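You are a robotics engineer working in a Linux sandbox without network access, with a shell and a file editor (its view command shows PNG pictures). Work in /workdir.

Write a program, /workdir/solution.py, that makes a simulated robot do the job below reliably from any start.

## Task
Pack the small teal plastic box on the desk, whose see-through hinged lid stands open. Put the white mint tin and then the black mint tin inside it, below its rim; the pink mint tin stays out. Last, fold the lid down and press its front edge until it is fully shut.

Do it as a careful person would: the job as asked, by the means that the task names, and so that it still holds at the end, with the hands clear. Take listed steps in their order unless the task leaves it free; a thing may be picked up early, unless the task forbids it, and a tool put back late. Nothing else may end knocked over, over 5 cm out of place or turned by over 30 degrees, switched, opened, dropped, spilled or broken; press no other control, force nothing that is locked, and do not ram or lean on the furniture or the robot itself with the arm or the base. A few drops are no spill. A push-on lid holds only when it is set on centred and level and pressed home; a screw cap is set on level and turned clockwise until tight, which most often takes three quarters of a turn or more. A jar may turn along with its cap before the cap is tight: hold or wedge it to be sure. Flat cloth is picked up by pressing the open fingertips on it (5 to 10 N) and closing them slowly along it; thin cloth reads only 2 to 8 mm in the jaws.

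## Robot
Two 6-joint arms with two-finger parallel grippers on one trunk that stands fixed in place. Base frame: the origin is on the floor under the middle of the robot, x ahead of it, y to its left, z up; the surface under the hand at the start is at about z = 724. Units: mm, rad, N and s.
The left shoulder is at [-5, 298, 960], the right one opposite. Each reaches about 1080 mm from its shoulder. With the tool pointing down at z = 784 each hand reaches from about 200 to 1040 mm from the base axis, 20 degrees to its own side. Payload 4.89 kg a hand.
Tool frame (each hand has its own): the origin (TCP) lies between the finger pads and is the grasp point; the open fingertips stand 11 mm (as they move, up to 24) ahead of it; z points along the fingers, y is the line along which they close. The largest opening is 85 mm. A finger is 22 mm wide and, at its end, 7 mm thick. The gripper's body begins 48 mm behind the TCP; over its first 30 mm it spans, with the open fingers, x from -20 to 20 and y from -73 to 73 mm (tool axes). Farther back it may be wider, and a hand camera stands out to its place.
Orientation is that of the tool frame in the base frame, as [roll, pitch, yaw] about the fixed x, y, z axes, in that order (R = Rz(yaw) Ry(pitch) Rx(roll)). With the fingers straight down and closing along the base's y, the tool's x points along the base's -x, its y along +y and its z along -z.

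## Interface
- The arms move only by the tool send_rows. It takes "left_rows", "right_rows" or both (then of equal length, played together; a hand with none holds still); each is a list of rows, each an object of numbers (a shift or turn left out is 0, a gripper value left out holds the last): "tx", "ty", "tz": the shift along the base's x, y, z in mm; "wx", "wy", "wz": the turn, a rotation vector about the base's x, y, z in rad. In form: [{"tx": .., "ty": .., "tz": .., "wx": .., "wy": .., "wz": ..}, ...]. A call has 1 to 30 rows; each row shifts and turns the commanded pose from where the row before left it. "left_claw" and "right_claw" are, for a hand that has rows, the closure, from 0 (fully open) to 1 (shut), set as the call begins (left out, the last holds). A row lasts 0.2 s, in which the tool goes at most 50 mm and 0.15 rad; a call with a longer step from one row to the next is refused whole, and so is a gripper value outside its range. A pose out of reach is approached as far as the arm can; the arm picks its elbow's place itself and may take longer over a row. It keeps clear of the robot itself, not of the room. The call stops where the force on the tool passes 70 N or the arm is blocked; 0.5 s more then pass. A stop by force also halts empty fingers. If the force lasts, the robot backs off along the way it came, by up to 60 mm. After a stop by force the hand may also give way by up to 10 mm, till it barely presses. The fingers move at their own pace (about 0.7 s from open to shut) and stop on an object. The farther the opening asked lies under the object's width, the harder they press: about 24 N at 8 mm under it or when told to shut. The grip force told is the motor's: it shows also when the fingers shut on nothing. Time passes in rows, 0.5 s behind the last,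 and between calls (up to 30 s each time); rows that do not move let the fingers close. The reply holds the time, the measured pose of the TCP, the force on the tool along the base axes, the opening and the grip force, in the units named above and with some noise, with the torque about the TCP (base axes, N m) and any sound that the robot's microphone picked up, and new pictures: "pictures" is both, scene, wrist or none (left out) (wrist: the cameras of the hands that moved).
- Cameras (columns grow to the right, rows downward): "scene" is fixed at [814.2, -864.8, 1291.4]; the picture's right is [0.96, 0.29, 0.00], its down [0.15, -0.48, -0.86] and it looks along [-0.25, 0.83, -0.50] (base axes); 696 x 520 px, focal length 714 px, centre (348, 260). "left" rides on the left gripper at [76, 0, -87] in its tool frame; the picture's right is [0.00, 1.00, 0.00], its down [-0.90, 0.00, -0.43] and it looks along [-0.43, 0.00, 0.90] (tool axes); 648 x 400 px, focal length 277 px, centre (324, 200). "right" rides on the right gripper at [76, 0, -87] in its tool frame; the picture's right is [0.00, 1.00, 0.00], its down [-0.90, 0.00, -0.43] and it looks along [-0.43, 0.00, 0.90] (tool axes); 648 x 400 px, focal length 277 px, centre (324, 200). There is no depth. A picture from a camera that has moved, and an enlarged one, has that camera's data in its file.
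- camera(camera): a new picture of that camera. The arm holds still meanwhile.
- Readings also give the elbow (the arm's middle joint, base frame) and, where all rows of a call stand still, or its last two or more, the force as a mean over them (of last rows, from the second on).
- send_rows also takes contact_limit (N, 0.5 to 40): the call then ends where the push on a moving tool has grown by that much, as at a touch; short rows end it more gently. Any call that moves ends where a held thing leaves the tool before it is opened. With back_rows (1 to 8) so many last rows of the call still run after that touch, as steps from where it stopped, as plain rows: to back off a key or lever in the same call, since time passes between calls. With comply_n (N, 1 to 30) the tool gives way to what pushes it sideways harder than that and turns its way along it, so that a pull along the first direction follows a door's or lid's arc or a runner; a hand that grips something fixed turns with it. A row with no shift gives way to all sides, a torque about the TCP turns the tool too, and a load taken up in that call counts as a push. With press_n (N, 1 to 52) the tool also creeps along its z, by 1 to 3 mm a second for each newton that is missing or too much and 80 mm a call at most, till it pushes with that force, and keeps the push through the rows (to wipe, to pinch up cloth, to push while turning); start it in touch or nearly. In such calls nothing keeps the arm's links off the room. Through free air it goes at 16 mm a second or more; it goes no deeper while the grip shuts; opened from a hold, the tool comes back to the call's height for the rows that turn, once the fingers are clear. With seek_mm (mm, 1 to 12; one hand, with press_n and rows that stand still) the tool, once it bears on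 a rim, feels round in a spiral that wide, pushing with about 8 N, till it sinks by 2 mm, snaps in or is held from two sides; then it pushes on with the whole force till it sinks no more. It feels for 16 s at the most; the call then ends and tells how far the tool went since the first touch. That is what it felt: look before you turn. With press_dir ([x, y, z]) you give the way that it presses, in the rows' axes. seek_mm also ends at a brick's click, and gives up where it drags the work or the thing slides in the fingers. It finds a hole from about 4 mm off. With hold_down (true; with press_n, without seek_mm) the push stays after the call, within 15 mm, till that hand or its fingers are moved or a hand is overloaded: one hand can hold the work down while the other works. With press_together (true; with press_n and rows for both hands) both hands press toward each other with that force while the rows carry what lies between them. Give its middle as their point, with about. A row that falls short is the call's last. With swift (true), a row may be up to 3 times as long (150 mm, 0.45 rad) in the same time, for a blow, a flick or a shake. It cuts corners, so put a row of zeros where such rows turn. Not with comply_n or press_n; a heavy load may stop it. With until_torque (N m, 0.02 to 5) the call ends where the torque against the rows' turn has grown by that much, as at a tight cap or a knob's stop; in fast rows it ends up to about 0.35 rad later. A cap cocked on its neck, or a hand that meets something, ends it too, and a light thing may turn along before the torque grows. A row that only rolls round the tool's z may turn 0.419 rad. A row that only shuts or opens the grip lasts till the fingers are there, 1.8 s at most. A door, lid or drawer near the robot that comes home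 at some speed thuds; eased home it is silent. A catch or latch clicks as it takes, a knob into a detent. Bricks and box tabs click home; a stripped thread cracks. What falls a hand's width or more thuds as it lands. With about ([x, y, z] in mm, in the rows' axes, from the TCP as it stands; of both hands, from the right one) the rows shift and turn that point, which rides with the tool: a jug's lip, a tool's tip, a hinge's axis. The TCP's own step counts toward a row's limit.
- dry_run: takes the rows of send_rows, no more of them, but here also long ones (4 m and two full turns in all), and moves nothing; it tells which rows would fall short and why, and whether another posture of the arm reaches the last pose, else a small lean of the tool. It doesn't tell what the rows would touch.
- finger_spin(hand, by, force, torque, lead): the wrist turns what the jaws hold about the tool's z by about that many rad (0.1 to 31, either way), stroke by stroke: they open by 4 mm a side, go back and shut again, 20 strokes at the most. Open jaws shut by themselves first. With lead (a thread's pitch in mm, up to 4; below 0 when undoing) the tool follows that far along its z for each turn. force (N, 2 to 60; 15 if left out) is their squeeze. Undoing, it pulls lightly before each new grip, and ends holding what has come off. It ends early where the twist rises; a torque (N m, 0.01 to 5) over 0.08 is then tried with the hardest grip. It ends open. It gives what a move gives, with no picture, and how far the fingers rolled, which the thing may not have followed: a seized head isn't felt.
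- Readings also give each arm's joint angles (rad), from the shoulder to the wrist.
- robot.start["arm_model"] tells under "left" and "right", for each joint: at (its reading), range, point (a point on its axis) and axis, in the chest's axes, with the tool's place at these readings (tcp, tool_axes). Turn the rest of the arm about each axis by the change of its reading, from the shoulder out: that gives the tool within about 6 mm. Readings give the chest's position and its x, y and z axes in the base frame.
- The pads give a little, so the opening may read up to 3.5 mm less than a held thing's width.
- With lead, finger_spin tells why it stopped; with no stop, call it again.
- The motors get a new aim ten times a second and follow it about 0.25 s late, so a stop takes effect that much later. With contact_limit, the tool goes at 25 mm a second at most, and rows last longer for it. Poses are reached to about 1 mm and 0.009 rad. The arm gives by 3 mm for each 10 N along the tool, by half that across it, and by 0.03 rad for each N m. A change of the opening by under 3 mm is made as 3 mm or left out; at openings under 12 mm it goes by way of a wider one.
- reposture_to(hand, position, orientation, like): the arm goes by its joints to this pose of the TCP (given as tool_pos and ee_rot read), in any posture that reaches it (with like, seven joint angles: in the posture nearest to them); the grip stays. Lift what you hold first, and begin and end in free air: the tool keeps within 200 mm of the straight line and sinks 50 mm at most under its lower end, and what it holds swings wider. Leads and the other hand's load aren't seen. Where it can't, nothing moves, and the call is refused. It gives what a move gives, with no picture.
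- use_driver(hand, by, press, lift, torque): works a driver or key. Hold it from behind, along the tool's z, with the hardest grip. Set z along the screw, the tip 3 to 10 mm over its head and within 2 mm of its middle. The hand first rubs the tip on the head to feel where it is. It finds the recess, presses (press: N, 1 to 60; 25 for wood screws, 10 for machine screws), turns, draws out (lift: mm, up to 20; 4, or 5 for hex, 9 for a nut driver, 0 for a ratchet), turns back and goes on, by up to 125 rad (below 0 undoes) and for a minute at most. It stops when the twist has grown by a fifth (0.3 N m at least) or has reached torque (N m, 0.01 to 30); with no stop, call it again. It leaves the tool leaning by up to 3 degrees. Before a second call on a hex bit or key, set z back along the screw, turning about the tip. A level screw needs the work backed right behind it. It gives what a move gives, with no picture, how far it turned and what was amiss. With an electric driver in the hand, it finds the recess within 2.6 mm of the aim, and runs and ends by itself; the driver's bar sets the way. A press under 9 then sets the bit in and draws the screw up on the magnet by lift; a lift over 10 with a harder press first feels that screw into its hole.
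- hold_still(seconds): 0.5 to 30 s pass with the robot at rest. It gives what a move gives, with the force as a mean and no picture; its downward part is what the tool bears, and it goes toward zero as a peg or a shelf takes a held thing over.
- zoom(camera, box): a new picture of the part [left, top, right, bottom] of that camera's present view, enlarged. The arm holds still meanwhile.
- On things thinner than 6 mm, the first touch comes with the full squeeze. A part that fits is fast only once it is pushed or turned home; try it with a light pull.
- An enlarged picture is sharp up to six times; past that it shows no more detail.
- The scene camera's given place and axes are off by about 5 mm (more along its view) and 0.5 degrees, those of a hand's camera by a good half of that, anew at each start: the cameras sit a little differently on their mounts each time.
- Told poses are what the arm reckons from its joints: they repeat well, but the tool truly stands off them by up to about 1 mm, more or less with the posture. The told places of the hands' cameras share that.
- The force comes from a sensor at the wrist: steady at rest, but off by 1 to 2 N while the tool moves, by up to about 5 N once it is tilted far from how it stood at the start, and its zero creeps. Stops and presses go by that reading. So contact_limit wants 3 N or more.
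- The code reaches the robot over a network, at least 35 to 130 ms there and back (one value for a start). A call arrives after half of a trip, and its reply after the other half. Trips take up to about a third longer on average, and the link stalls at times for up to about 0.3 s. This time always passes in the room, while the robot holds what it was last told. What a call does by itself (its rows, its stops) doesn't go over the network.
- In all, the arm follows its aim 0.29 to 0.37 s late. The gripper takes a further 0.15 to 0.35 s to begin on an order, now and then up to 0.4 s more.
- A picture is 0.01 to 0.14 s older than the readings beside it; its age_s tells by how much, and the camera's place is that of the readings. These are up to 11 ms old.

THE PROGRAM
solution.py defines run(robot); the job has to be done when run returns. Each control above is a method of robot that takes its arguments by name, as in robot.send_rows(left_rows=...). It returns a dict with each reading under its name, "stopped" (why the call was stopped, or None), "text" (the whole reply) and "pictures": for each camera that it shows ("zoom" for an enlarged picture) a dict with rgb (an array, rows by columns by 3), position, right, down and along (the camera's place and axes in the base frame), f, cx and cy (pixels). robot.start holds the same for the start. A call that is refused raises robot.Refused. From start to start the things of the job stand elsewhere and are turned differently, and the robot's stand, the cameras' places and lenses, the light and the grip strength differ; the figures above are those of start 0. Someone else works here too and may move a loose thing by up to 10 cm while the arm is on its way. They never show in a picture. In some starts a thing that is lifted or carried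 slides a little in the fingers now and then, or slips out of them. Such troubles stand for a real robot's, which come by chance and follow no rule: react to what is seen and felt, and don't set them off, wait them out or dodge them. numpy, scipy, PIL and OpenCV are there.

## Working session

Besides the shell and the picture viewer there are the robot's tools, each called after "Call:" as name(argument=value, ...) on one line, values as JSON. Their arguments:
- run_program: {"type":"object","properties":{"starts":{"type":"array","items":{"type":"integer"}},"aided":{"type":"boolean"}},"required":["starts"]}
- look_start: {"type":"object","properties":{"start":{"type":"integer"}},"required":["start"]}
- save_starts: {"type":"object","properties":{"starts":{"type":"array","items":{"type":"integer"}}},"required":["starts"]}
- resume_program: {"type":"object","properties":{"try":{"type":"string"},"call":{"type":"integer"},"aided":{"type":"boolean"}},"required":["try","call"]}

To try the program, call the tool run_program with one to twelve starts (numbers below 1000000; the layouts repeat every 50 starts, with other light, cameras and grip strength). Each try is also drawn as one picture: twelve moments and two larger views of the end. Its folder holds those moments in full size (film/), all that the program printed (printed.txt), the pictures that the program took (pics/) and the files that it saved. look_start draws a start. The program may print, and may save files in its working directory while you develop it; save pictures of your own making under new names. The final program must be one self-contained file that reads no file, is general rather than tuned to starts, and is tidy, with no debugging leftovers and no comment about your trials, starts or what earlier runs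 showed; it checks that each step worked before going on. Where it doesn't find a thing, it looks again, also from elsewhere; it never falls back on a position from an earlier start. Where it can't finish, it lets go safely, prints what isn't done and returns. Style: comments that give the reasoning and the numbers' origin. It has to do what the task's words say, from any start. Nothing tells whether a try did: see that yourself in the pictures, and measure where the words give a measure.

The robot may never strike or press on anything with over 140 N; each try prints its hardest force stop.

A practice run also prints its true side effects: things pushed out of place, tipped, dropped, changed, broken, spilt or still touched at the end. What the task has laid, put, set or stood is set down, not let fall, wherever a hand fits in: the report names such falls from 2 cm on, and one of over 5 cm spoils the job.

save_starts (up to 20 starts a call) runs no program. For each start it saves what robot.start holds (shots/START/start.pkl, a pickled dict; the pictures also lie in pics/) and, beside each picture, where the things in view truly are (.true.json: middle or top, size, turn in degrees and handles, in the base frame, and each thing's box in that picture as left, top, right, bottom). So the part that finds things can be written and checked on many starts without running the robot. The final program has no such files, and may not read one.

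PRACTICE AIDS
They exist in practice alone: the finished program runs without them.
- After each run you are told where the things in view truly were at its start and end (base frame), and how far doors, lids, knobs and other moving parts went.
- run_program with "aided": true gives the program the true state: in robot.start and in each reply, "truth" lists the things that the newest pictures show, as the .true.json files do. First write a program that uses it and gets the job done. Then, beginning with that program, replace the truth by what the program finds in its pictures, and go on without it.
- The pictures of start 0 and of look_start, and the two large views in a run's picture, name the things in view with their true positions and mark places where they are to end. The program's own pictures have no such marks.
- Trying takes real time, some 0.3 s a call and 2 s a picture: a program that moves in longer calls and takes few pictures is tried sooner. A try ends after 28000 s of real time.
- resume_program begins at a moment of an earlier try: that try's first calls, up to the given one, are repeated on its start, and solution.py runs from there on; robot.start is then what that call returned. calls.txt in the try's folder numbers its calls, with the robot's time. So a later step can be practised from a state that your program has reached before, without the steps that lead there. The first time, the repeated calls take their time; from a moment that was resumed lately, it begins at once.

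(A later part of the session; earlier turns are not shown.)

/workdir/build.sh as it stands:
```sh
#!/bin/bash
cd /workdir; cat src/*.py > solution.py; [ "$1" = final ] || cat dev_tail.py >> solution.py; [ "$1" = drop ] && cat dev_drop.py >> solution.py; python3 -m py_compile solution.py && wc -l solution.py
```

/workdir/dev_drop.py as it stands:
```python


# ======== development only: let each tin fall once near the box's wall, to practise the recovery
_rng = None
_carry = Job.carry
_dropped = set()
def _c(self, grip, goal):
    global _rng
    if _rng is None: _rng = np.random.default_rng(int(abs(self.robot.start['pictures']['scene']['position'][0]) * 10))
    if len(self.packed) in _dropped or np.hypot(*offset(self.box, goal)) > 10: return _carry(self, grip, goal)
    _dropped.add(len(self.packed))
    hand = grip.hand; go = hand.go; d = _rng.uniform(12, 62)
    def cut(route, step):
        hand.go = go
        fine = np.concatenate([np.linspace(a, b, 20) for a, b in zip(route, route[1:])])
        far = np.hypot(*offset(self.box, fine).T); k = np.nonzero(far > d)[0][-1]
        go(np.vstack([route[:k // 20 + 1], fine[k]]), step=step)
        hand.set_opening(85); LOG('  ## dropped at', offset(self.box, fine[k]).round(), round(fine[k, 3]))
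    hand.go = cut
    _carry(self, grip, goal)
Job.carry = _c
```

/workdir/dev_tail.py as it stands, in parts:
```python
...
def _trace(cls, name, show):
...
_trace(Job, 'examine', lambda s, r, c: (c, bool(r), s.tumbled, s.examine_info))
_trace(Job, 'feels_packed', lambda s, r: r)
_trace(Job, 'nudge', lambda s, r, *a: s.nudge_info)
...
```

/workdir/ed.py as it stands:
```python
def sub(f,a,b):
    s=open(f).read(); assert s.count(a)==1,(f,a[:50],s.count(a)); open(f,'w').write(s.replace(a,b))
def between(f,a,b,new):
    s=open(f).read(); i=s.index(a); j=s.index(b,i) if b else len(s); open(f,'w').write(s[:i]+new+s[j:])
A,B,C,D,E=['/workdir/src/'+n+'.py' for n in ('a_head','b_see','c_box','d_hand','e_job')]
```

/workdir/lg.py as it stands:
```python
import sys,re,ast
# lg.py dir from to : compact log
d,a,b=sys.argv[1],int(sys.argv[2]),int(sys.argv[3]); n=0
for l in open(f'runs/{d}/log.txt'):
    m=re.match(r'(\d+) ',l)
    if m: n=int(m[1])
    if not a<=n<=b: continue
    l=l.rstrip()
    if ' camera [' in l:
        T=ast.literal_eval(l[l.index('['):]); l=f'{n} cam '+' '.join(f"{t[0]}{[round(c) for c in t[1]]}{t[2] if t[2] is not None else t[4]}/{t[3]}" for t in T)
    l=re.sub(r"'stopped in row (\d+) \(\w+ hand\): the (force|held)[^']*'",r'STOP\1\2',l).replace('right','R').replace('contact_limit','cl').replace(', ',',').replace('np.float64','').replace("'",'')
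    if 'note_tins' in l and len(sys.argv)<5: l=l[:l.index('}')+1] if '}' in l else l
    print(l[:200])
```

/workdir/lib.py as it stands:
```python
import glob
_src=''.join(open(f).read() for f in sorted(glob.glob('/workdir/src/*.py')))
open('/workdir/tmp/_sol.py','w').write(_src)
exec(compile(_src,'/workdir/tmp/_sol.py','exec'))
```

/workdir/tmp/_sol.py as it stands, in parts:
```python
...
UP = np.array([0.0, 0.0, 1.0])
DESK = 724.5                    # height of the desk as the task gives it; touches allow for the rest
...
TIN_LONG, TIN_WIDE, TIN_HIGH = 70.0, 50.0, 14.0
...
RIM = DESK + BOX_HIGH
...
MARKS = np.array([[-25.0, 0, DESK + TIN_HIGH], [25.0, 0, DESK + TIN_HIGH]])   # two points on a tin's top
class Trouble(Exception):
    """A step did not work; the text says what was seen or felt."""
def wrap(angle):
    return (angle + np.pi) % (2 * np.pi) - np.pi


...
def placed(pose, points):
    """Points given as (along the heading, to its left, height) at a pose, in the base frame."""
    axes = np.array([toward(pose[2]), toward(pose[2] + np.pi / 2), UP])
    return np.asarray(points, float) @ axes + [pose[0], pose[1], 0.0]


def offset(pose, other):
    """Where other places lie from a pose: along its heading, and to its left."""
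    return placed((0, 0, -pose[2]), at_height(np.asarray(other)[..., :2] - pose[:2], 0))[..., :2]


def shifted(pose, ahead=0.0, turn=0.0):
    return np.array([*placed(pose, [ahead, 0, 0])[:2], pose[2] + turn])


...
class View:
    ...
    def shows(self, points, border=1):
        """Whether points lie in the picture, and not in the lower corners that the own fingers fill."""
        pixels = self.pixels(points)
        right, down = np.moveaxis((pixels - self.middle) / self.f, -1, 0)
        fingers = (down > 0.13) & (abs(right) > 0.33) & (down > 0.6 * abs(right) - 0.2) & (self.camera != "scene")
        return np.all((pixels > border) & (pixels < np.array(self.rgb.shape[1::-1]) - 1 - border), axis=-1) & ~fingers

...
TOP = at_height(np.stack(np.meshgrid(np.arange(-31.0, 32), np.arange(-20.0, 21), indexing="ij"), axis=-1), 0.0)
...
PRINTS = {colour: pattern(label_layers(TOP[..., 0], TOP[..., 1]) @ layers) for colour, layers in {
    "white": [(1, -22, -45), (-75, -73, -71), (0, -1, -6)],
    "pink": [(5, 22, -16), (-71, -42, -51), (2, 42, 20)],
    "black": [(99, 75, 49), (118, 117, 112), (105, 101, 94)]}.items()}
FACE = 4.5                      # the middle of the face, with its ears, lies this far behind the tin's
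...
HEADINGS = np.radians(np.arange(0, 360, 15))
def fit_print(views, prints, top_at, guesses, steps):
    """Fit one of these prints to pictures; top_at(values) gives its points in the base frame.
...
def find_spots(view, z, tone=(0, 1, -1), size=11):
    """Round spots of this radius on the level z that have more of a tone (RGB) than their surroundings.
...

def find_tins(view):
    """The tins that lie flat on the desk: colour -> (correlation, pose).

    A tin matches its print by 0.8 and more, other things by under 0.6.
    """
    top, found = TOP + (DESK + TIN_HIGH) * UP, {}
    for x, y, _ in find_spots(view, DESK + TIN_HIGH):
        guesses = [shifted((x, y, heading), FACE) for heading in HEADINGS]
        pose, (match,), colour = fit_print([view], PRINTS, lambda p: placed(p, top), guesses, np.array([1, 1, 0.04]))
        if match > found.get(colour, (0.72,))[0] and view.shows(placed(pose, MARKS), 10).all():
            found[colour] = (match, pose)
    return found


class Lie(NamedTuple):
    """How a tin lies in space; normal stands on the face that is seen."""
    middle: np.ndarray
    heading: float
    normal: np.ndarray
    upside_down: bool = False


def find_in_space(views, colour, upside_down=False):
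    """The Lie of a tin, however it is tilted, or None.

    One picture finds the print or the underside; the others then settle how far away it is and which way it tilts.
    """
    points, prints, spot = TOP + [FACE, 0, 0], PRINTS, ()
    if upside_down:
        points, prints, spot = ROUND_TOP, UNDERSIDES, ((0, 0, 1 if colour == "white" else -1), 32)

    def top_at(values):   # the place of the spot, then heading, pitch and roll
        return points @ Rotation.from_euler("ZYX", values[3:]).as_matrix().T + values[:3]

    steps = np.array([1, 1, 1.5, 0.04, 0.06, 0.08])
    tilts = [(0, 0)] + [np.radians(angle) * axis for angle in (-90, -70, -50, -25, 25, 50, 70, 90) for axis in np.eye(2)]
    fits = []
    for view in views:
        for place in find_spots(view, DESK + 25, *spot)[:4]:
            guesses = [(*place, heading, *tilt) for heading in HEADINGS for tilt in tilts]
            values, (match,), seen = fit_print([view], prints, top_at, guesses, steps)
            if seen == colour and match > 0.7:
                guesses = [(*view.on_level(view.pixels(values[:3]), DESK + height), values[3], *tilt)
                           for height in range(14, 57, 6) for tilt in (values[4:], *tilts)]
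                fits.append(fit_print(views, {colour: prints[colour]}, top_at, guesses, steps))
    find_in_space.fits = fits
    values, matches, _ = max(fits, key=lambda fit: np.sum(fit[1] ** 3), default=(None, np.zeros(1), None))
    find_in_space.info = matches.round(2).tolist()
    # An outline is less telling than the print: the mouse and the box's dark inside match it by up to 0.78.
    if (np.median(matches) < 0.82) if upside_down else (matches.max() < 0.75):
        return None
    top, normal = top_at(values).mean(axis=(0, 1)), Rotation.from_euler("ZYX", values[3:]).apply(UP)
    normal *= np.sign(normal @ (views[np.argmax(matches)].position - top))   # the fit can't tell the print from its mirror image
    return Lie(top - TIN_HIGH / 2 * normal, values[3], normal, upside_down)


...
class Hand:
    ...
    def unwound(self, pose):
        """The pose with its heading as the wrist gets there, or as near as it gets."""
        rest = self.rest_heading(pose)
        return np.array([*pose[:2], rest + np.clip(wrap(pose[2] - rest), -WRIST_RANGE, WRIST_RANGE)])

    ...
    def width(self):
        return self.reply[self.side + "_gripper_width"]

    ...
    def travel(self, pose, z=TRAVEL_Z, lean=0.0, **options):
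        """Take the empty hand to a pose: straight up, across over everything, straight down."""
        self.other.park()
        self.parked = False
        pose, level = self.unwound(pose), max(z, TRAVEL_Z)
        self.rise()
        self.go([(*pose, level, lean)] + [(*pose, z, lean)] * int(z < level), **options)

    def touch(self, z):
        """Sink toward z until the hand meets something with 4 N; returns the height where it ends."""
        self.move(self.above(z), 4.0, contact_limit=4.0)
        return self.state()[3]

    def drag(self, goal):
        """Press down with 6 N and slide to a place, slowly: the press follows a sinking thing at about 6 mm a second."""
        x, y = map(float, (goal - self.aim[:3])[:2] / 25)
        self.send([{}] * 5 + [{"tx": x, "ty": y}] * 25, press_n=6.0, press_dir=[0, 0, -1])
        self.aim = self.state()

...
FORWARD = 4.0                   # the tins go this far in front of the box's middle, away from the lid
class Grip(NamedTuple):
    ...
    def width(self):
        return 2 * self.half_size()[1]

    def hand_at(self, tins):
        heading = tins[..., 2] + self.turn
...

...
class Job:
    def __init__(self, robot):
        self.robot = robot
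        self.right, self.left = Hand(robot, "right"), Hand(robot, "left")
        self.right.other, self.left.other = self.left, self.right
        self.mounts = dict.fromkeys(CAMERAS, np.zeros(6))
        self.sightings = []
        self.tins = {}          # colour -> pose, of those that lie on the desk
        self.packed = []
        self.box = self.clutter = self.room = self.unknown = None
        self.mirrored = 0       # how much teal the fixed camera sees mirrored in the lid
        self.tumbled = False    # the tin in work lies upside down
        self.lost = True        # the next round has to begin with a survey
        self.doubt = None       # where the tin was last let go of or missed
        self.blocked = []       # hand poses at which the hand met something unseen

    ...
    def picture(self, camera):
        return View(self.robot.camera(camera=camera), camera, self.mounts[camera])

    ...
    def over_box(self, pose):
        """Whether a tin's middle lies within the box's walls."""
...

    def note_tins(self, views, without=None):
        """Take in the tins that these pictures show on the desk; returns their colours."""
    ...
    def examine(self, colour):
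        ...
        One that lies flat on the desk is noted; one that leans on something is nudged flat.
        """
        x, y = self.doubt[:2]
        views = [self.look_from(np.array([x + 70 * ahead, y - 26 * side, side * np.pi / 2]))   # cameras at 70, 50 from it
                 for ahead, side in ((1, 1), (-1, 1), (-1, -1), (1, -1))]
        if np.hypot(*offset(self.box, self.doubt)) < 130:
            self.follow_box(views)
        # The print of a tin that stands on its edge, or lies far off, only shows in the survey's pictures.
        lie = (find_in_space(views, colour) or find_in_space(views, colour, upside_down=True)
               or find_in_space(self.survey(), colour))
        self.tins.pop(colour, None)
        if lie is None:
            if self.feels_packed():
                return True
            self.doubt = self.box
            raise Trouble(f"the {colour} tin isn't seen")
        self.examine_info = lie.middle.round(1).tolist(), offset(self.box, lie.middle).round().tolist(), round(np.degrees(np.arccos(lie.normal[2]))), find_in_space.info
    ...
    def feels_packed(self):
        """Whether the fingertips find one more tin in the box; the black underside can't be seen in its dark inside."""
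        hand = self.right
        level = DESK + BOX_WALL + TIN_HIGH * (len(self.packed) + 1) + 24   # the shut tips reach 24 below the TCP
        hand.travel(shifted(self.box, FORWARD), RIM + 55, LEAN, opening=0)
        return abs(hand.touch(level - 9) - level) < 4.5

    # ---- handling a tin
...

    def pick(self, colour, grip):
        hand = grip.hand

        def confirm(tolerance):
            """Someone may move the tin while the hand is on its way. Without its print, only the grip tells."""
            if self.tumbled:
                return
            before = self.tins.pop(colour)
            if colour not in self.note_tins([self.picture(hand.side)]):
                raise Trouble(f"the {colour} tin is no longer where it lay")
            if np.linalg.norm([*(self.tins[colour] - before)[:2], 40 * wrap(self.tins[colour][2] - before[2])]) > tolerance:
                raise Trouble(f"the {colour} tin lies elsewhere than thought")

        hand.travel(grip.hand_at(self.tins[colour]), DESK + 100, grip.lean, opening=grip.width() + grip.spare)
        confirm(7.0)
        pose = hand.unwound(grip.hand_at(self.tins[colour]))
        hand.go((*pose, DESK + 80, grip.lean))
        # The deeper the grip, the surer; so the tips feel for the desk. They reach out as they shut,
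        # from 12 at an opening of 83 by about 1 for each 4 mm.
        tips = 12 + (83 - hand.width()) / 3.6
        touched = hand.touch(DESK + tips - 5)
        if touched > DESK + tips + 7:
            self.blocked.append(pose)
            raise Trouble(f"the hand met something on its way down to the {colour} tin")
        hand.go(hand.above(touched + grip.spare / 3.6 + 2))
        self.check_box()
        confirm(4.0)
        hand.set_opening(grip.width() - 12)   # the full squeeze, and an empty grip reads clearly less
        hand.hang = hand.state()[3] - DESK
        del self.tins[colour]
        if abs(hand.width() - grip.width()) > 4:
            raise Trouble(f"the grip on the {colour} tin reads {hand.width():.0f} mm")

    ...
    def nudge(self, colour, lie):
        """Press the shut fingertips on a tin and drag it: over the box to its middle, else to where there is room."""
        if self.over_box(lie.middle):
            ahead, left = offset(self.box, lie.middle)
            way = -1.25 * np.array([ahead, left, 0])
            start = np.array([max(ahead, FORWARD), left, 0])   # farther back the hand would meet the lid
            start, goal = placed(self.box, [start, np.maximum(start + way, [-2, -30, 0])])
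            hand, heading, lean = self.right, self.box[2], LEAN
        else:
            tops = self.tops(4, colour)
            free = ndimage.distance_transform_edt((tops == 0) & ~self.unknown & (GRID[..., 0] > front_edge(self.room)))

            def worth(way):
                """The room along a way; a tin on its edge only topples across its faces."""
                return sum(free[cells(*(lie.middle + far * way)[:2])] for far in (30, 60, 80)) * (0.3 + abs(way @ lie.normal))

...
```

```bash
cd /workdir && cat t29.py t26.py && ls runs | tail -20 && python3 lg.py 014_start37 40 90 | head -60
```

```text
from lib import *; import pickle,glob,re
np.set_printoptions(suppress=True); top=TOP + (DESK + TIN_HIGH) * UP
R=pickle.load(open('runs/014_start39/rec.pkl','rb')); v=View(dict(R['rec'])[27],'right',R['mounts']['right'])
print([s.round() for s in find_spots(v,DESK+TIN_HIGH)])
print(fit_print([v],PRINTS,lambda p:placed(p,top),[np.array([828,-43,np.radians(-6)])],np.array([1,1,.04])))
# all pictures at the grip: match from the true pose
out=[]
for f in sorted(glob.glob('runs/01[0-4]*/rec.pkl')):
    R=pickle.load(open(f,'rb'))
    for n,r in R['rec'][1:]:
        cam=list(r['pictures'])[0]; v=View(r,cam,R['mounts'][cam])
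        if v.position[2]>850 or not r['truth']: continue
        tcp=v.on_level(v.middle+[0,75],738); t=min([t for t in r['truth'] if 'mint' in t['name']],key=lambda t:np.hypot(*(tcp-t['centre'])[:2]),default=None)
        if t is None or np.hypot(*(tcp-t['centre'])[:2])>20 or t['centre'][2]>733 or t['tilt']: continue
        p,(m,),c=fit_print([v],PRINTS,lambda p:placed(p,top),[np.array([*t['centre'][:2],np.radians(t['yaw']+k)]) for k in (90,-90)],np.array([1,1,.04]))
        out.append((round(m,2),c,c in find_tins(v),f[5:-8],n))
out.sort(); print(len(out),[o for o in out if not o[2]][::3],np.percentile([o[0] for o in out],[0,10,50]))
from lib import *; import pickle,time,sys
np.set_printoptions(suppress=True)
for a in sys.argv[1:]:
    r,n,cnt,c,ud=a.split(':'); R=pickle.load(open(f'runs/{r}/rec.pkl','rb')); rec=dict(R['rec']); ns=[k for k in rec if k!='start' and k>=int(n)][:int(cnt)]
    views=[View(rec[n],cam,R['mounts'][cam]) for n in ns for cam in rec[n]['pictures']]
    print(a,[(t['centre'],t.get('yaw'),t.get('tilt')) for t in rec[ns[0]]['truth'] if 'mint' in t['name']][:2])
    t=time.time(); f=find_in_space(views,c,int(ud))
    for v,m,_ in sorted(find_in_space.fits,key=lambda f:-np.sum(f[1]**3))[:4]: print('   ',v[:3].round(1),np.degrees(wrap(v[3:])).round(),m.round(2))
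    print('  ',round(time.time()-t,1))
011_start8
012_start10
012_start13
012_start16
012_start2
012_start21
012_start6
013_start10
013_start12
013_start13
013_start21
013_start25
013_start27
013_start4
014_start1
014_start12
014_start21
014_start31
014_start37
014_start39
40 R 30 {R_claw: 1.0} t 82.8 [748.1,-293.0,914.4] [-3.14,0.522,1.047] F [-0.6,-0.7,-1.2] w 0.0 21.5 j6 2.292
41 R 2 {R_claw: 1.0} t 84.0 [748.1,-292.5,843.5] [-3.14,0.522,1.049] F [-0.3,-1.1,-1.1] w 0.0 21.7 j6 2.292
42 R 22 {cl: 4.0} t 87.9 [747.5,-292.9,785.0] [-3.138,0.522,1.049] F [-0.7,-0.8,0.1] w 0.0 21.5 j6 2.29 [STOP17force]
43 R 30 {press_n: 6.0} t 94.7 [762.9,-234.7,750.6] [3.14,0.527,1.047] F [-2.1,-7.7,5.9] w 0.0 21.8 j6 2.367
44 R 4 {} t 96.3 [762.7,-232.9,805.9] [3.138,0.527,1.047] F [-0.8,-1.1,-2.3] w 0.0 21.7 j6 2.368
  == nudge ([747.2,-291.5,1.0],[762.7,-233.6,1.0],30)
  == examine (white,False,False,([741.2,-301.9,771.6],[41.0,1.0],0,[0.89,0.89,0.89,0.88]))
45 R 4 {} t 97.8 [762.8,-233.5,947.7] [-3.138,0.522,1.044] F [-0.2,-1.4,-2.0] w 0.0 21.1 j6 2.37
46 R 6 {R_claw: 0.0} t 99.8 [833.0,-258.8,948.8] [-3.138,0.0,1.567] F [-0.5,0.0,0.0] w 84.8 0.0 j6 1.609
47 cam tin[795,-220,732]-135.0/0 box[684,-373,745]134.0/0 tin[724,6,732]86.0/0 lid[653,-403,808]97.9/None
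48 R 4 {R_claw: 0.0} t 101.4 [692.8,-259.4,949.1] [3.14,0.0,1.574] F [0.5,0.2,0.8] w 84.8 0.1 j6 1.609
49 cam tin[795,-220,732]-135.0/0 box[684,-373,745]134.0/0 tin[724,6,732]86.0/0 lid[653,-403,808]97.9/None tin[820,50,732]-160.0/0
50 R 25 {R_claw: 0.0} t 107.3 [692.4,-206.5,948.9] [3.14,-0.002,-1.569] F [-0.1,-0.4,0.5] w 84.8 0.1 j6 -1.449
51 cam tin[795,-220,732]-135.0/0 box[684,-373,745]134.0/0 tin[724,6,732]86.0/0 lid[653,-403,808]97.9/None tin[820,50,732]-160.0/0
52 R 4 {R_claw: 0.0} t 109.0 [832.2,-206.8,949.2] [3.136,-0.002,-1.571] F [-0.2,0.1,0.5] w 84.8 0.0 j6 -1.47
53 cam tin[795,-220,732]-135.0/0 box[684,-373,745]134.0/0 tin[724,6,732]86.0/0 lid[653,-403,808]97.9/None tin[820,50,732]-160.0/0
  == follow_box ([683.1,-373.3,44.2],[0.64,184.0,0.0])
  == note_tins ({black,pink,white}
  == examine (white,False,False,([794.2,-220.9,731.8],[186.0,32.0],1,[0.9,0.9,0.89,0.9]))
  == choose (white,(R,-1.57,0.0,11.0,0.1))
54 R 11 {R_claw: 0.05} t 114.6 [794.0,-221.2,824.8] [-3.138,0.108,-2.36] F [-0.1,-0.2,1.3] w 80.8 0.2 j6 -0.714
55 cam tin[795,-220,732]-135.0/0 box[684,-373,745]134.0/0 tin[724,6,732]86.0/0 lid[653,-403,808]97.9/None tin[820,50,732]-160.0/0
  == note_tins ({white}
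56 R 1 {} t 116.2 [793.9,-220.8,804.2] [-3.138,0.107,-2.36] F [-0.2,0.5,1.3] w 80.8 0.1 j6 -0.714
57 R 19 {cl: 4.0} t 120.8 [794.3,-221.0,738.0] [-3.14,0.107,-2.351] F [0.3,0.2,2.2] w 80.8 0.2 j6 -0.723 [STOP19force]
58 R 1 {} t 121.7 [793.6,-220.9,743.0] [-3.138,0.107,-2.351] F [0.1,0.3,0.7] w 80.8 0.0 j6 -0.723
59 cam tin[795,-220,732]-135.0/0 box[684,-373,745]134.0/0 tin[724,6,732]86.0/0 lid[653,-403,808]97.9/None tin[820,50,732]-160.0/0
  == check_box (np.int64(0),np.int64(0))
60 cam tin[795,-220,732]-135.0/0 box[684,-373,745]134.0/0 tin[724,6,732]86.0/0 lid[653,-403,808]97.9/None tin[820,50,732]-160.0/0
  == note_tins ({white}
61 R 3 {R_claw: 0.32} t 124.3 [793.8,-221.0,743.5] [-3.138,0.107,-2.351] F [0.2,0.3,0.9] w 70.0 30.0 j6 -0.723
62 R 30 {} t 131.5 [740.3,-276.1,768.4] [3.138,0.102,1.077] F [0.5,0.1,0.0] w 70.0 30.2 j6 2.112
63 R 9 {} t 133.3 [675.1,-339.6,870.8] [3.139,0.098,0.771] F [0.0,0.0,-0.1] w 58.0 0.0 j6 2.314 [STOP7held]
64 R 2 {} t 134.5 [674.7,-340.1,949.7] [3.138,0.098,0.77] F [0.1,0.0,-0.1] w 58.0 0.0 j6 2.314
65 R 7 {R_claw: 0.0} t 136.7 [745.3,-365.8,950.1] [3.138,0.0,1.569] F [-0.6,0.4,0.4] w 84.8 0.1 j6 1.456
66 cam tin[715,-290,732]-137.0/180 box[683,-373,745]135.0/0 tin[724,6,732]86.0/0 lid[653,-404,808]97.9/None
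67 R 4 {R_claw: 0.0} t 138.4 [604.4,-365.5,949.0] [-3.14,-0.002,1.576] F [0.6,0.1,0.7] w 84.8 0.0 j6 1.417
68 cam tin[715,-290,732]-137.0/180 box[683,-373,745]135.0/0 tin[724,6,732]86.0/0 lid[653,-404,808]97.9/None
69 R 25 {R_claw: 0.0} t 144.4 [604.7,-313.1,948.6] [3.14,-0.002,-1.576] F [0.3,-0.3,0.8] w 84.8 0.0 j6 -1.614
70 cam tin[715,-290,732]-137.0/180 box[683,-373,745]135.0/0 tin[724,6,732]86.0/0 lid[653,-404,808]97.9/None
71 R 4 {R_claw: 0.0} t 146.2 [745.6,-313.7,948.7] [-3.138,0.005,-1.569] F [0.0,0.0,1.0] w 84.8 0.1 j6 -1.614
72 cam tin[715,-290,732]-137.0/180 box[683,-373,745]135.0/0 tin[724,6,732]86.0/0 lid[653,-404,808]97.9/None
  == follow_box ([683.1,-373.7,44.3],[0.86,345.0,0.02])
  == note_tins ({black,pink}
  == examine (white,False,True,([714.2,-291.4,728.6],[80.0,37.0],8,[0.91,0.94,0.93,0.93]))
  == choose (white,(R,1.57,0.0,11.0,0.1))
73 R 30 {R_claw: 0.05} t 157.2 [715.3,-292.4,949.5] [3.141,0.102,0.878] F [0.5,-0.6,0.1] w 80.8 0.1 j6 2.285
74 R 5 {R_claw: 0.05} t 158.9 [714.3,-291.5,825.0] [-3.141,0.103,0.752] F [0.2,0.3,0.5] w 80.8 0.0 j6 2.409
75 R 1 {} t 159.9 [714.0,-291.7,804.6] [-3.141,0.103,0.752] F [-0.1,0.4,0.6] w 80.8 0.0 j6 2.409
76 R 19 {cl: 4.0} t 164.4 [714.4,-291.8,738.0] [-3.141,0.103,0.752] F [0.3,-0.2,1.2] w 80.8 0.7 j6 2.409 [STOP19force]
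77 R 1 {} t 165.4 [714.3,-291.8,743.0] [-3.141,0.103,0.752] F [0.2,0.2,-0.1] w 80.8 0.0 j6 2.409
78 cam tin[715,-290,732]-137.0/180 box[683,-373,745]135.0/0 tin[724,6,732]86.0/0 lid[653,-404,808]97.9/None tin[820,50,732]-160.0/0
  == check_box (np.int64(0),np.int64(0))
79 R 3 {R_claw: 0.32} t 167.3 [714.4,-291.8,743.3] [-3.141,0.103,0.752] F [0.3,0.2,-0.1] w 70.0 29.6 j6 2.409
80 R 9 {} t 170.0 [685.2,-370.8,887.4] [3.138,0.106,0.777] F [0.2,0.0,-0.1] w 70.0 30.2 j6 2.264
81 cam tin[687,-370,876]-135.0/180 box[683,-373,745]135.0/0 tin[724,6,732]86.0/0 lid[653,-404,808]97.9/None
  == follow_box ([682.4,-374.0,44.7],[0.84,122.0,0.0])
  == slide_in_grip [-35.1,37.3,64.8,0.14]
82 R 1 {} t 171.2 [685.3,-370.8,887.4] [3.138,0.106,0.777] F [0.2,0.0,-0.1] w 70.0 30.1 j6 2.262
83 R 30 {cl: 4.0} t 177.9 [685.1,-371.3,767.5] [-3.136,0.107,0.778] F [0.4,0.0,0.5] w 70.0 29.6 j6 2.26
```

```bash
cd /workdir && rm -rf tmp/src_v4 && cp -r src tmp/src_v4 && python3 - <<'EOF'
from ed import *
between(B,'def find_tins(view):','class Lie(NamedTuple):','''def fit_flat(view, prints, guesses):
    """The pose of a tin that lies flat on the desk, its correlation and its colour."""
    top = TOP + (DESK + TIN_HIGH) * UP
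    pose, (match,), colour = fit_print([view], prints, lambda p: placed(p, top), guesses, np.array([1, 1, 0.04]))
    return pose, match, colour


def find_tins(view):
    """The tins that lie flat on the desk: colour -> (correlation, pose).

    A tin matches its print by 0.8 and more, other things by under 0.6.
    """
    found = {}
    for x, y, _ in find_spots(view, DESK + TIN_HIGH):
        pose, match, colour = fit_flat(view, PRINTS, [shifted((x, y, heading), FACE) for heading in HEADINGS])
        if match > found.get(colour, (0.72,))[0] and view.shows(placed(pose, MARKS), 10).all():
            found[colour] = (match, pose)
    return found


''')
between(E,'    def pick(self, colour, grip):','        pose = hand.unwound(grip.hand_at(self.tins[colour]))','''    def confirm(self, colour, hand, tolerance):
        """Someone may move the tin while the hand is on its way. Without its print, only the grip tells."""
        if self.tumbled:
            return
        view, before = self.picture(hand.side), self.tins.pop(colour)
        if colour not in self.note_tins([view]):
            # Close under the hand, shadow and gloss spoil the print; where the tin is expected, less of it will do.
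            pose, match, _ = fit_flat(view, {colour: PRINTS[colour]}, [before])
            self.confirm_info = match
            if match < 0.45:
                self.blocked.append(hand.aim[:3])
                raise Trouble(f"the {colour} tin isn't seen where it lay")
            self.tins[colour] = pose
        change = self.tins[colour] - before
        if np.linalg.norm([*change[:2], 40 * wrap(change[2])]) > tolerance:   # its corners lie 40 from its middle
            raise Trouble(f"the {colour} tin lies elsewhere than thought")

    def pick(self, colour, grip):
        hand = grip.hand
        hand.travel(grip.hand_at(self.tins[colour]), DESK + 100, grip.lean, opening=grip.width() + grip.spare)
        self.confirm(colour, hand, 7.0)
''')
sub(E,'        confirm(4.0)\n','        self.confirm(colour, hand, 4.0)\n')
sub(E,'# hand poses at which the hand met something unseen','# hand poses at which a grip came to nothing')
sub(E,'''        if self.over_box(lie.middle):
            ahead, left = offset(self.box, lie.middle)
            way = -1.25 * np.array([ahead, left, 0])
            start = np.array([max(ahead, FORWARD), left, 0])   # farther back the hand would meet the lid
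            start, goal = placed(self.box, [start, np.maximum(start + way, [-2, -30, 0])])
''','''        if self.over_box(lie.middle) or lie.middle[2] > RIM:
            # The tips press inside the walls, so that a tin on the rim tips inward. Farther back they would meet the lid.
            middle = offset(self.box, lie.middle)
            start = np.clip(middle, [FORWARD, -46], [27, 46])
            goal = np.maximum(start - 1.25 * middle, [-2, -30])
            start, goal = placed(self.box, [(*start, 0), (*goal, 0)])
''')
sub(E,'''        return abs(hand.touch(level - 9) - level) < 4.5
''','''        excess = hand.touch(level - 9) - level
        if excess > 4.5:   # it stands on its edge or leans, and is toppled for the next round
            hand.drag(shifted(self.box, 25))
        return abs(excess) < 4.5
''')
EOF
python3 t26.py 014_start12:1:1:black:1 2>&1 | tail -5; grep -n "examine\|!!" runs/014_start12/log.txt | head -20; grep -n "examine\|!!\|feels" runs/014_start21/log.txt | head -20
```

```text
014_start12:1:1:black:1 [([693.0, 190.0, 732.0], 29.0, 0), ([804.0, -9.0, 732.0], 27.0, 0)]
   0.1
50:  == examine ('white', False, False, ([708.6, -59.1, 729.9], [66.0, -1.0], 5, [0.81, 0.77, 0.76, 0.77]))
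82:  == examine ('white', True, False, ([731.5, -117.8, 735.1], [4.0, -0.0], 1, [0.85, 0.84, 0.86, 0.85]))
133:  !! examine the black tin isn't seen
169:  !! examine the black tin isn't seen
205:  !! examine the black tin isn't seen
241:  !! examine the black tin isn't seen
277:  !! examine the black tin isn't seen
313:  !! examine the black tin isn't seen
349:  !! examine the black tin isn't seen
385:  !! examine the black tin isn't seen
421:  !! examine the black tin isn't seen
457:  !! examine the black tin isn't seen
493:  !! examine the black tin isn't seen
529:  !! examine the black tin isn't seen
565:  !! examine the black tin isn't seen
601:  !! examine the black tin isn't seen
637:  !! examine the black tin isn't seen
74:  == feels_packed False
75:  !! examine the white tin isn't seen
110:  == feels_packed False
111:  !! examine the white tin isn't seen
146:  == feels_packed False
147:  !! examine the white tin isn't seen
182:  == feels_packed False
183:  !! examine the white tin isn't seen
218:  == feels_packed False
219:  !! examine the white tin isn't seen
254:  == feels_packed False
255:  !! examine the white tin isn't seen
290:  == feels_packed False
291:  !! examine the white tin isn't seen
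326:  == feels_packed False
327:  !! examine the white tin isn't seen
362:  == feels_packed False
363:  !! examine the white tin isn't seen
398:  == feels_packed False
399:  !! examine the white tin isn't seen
```

```bash
cd /workdir && python3 - <<'EOF'
from ed import *
sub(B,'''def find_in_space(views, colour, upside_down=False):
    """The Lie of a tin, however it is tilted, or None.
''','''def find_in_space(views, colour, upside_down=False, in_box=None):
    """The Lie of a tin, however it is tilted, or None; in_box(place) tells the box's dark inside from a black underside.
''')
sub(B,'''            if seen == colour and match > 0.7:
''','''            if seen == colour and match > 0.7 and not (upside_down and colour == "black" and in_box(values)):
''')
sub(B,'''    # An outline is less telling than the print: the mouse and the box's dark inside match it by up to 0.78.
    if (np.median(matches) < 0.82) if upside_down else (matches.max() < 0.75):
''','''    # An outline is less telling than the print, so most pictures have to show it; the pale mouse comes to 0.73.
    match = np.median(matches) if upside_down else matches.max()
    if match < (0.82 if upside_down and colour == "white" else 0.75):
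''')
sub(E,'find_in_space(views, colour, upside_down=True)','find_in_space(views, colour, True, self.over_box)')
sub('/workdir/dev_tail.py',"_trace(Job, 'feels_packed'","_trace(Job, 'confirm', lambda s, r, *a: s.__dict__.pop('confirm_info', 'ok'))\n_trace(Job, 'feels_packed'")
EOF
sed -i 's/f=find_in_space(views,c,int(ud))/f=find_in_space(views,c,int(ud),lambda p: np.all(abs(offset(R["box"],p))<[37.5,55]))/' t26.py; ./build.sh; sed -n 100,133p runs/014_start12/log.txt | grep -n camera | cut -c1-200 | head -5
```

```text
1193 solution.py
1:75 camera []
3:77 camera []
5:79 camera []
7:81 camera []
10:83 camera []
```

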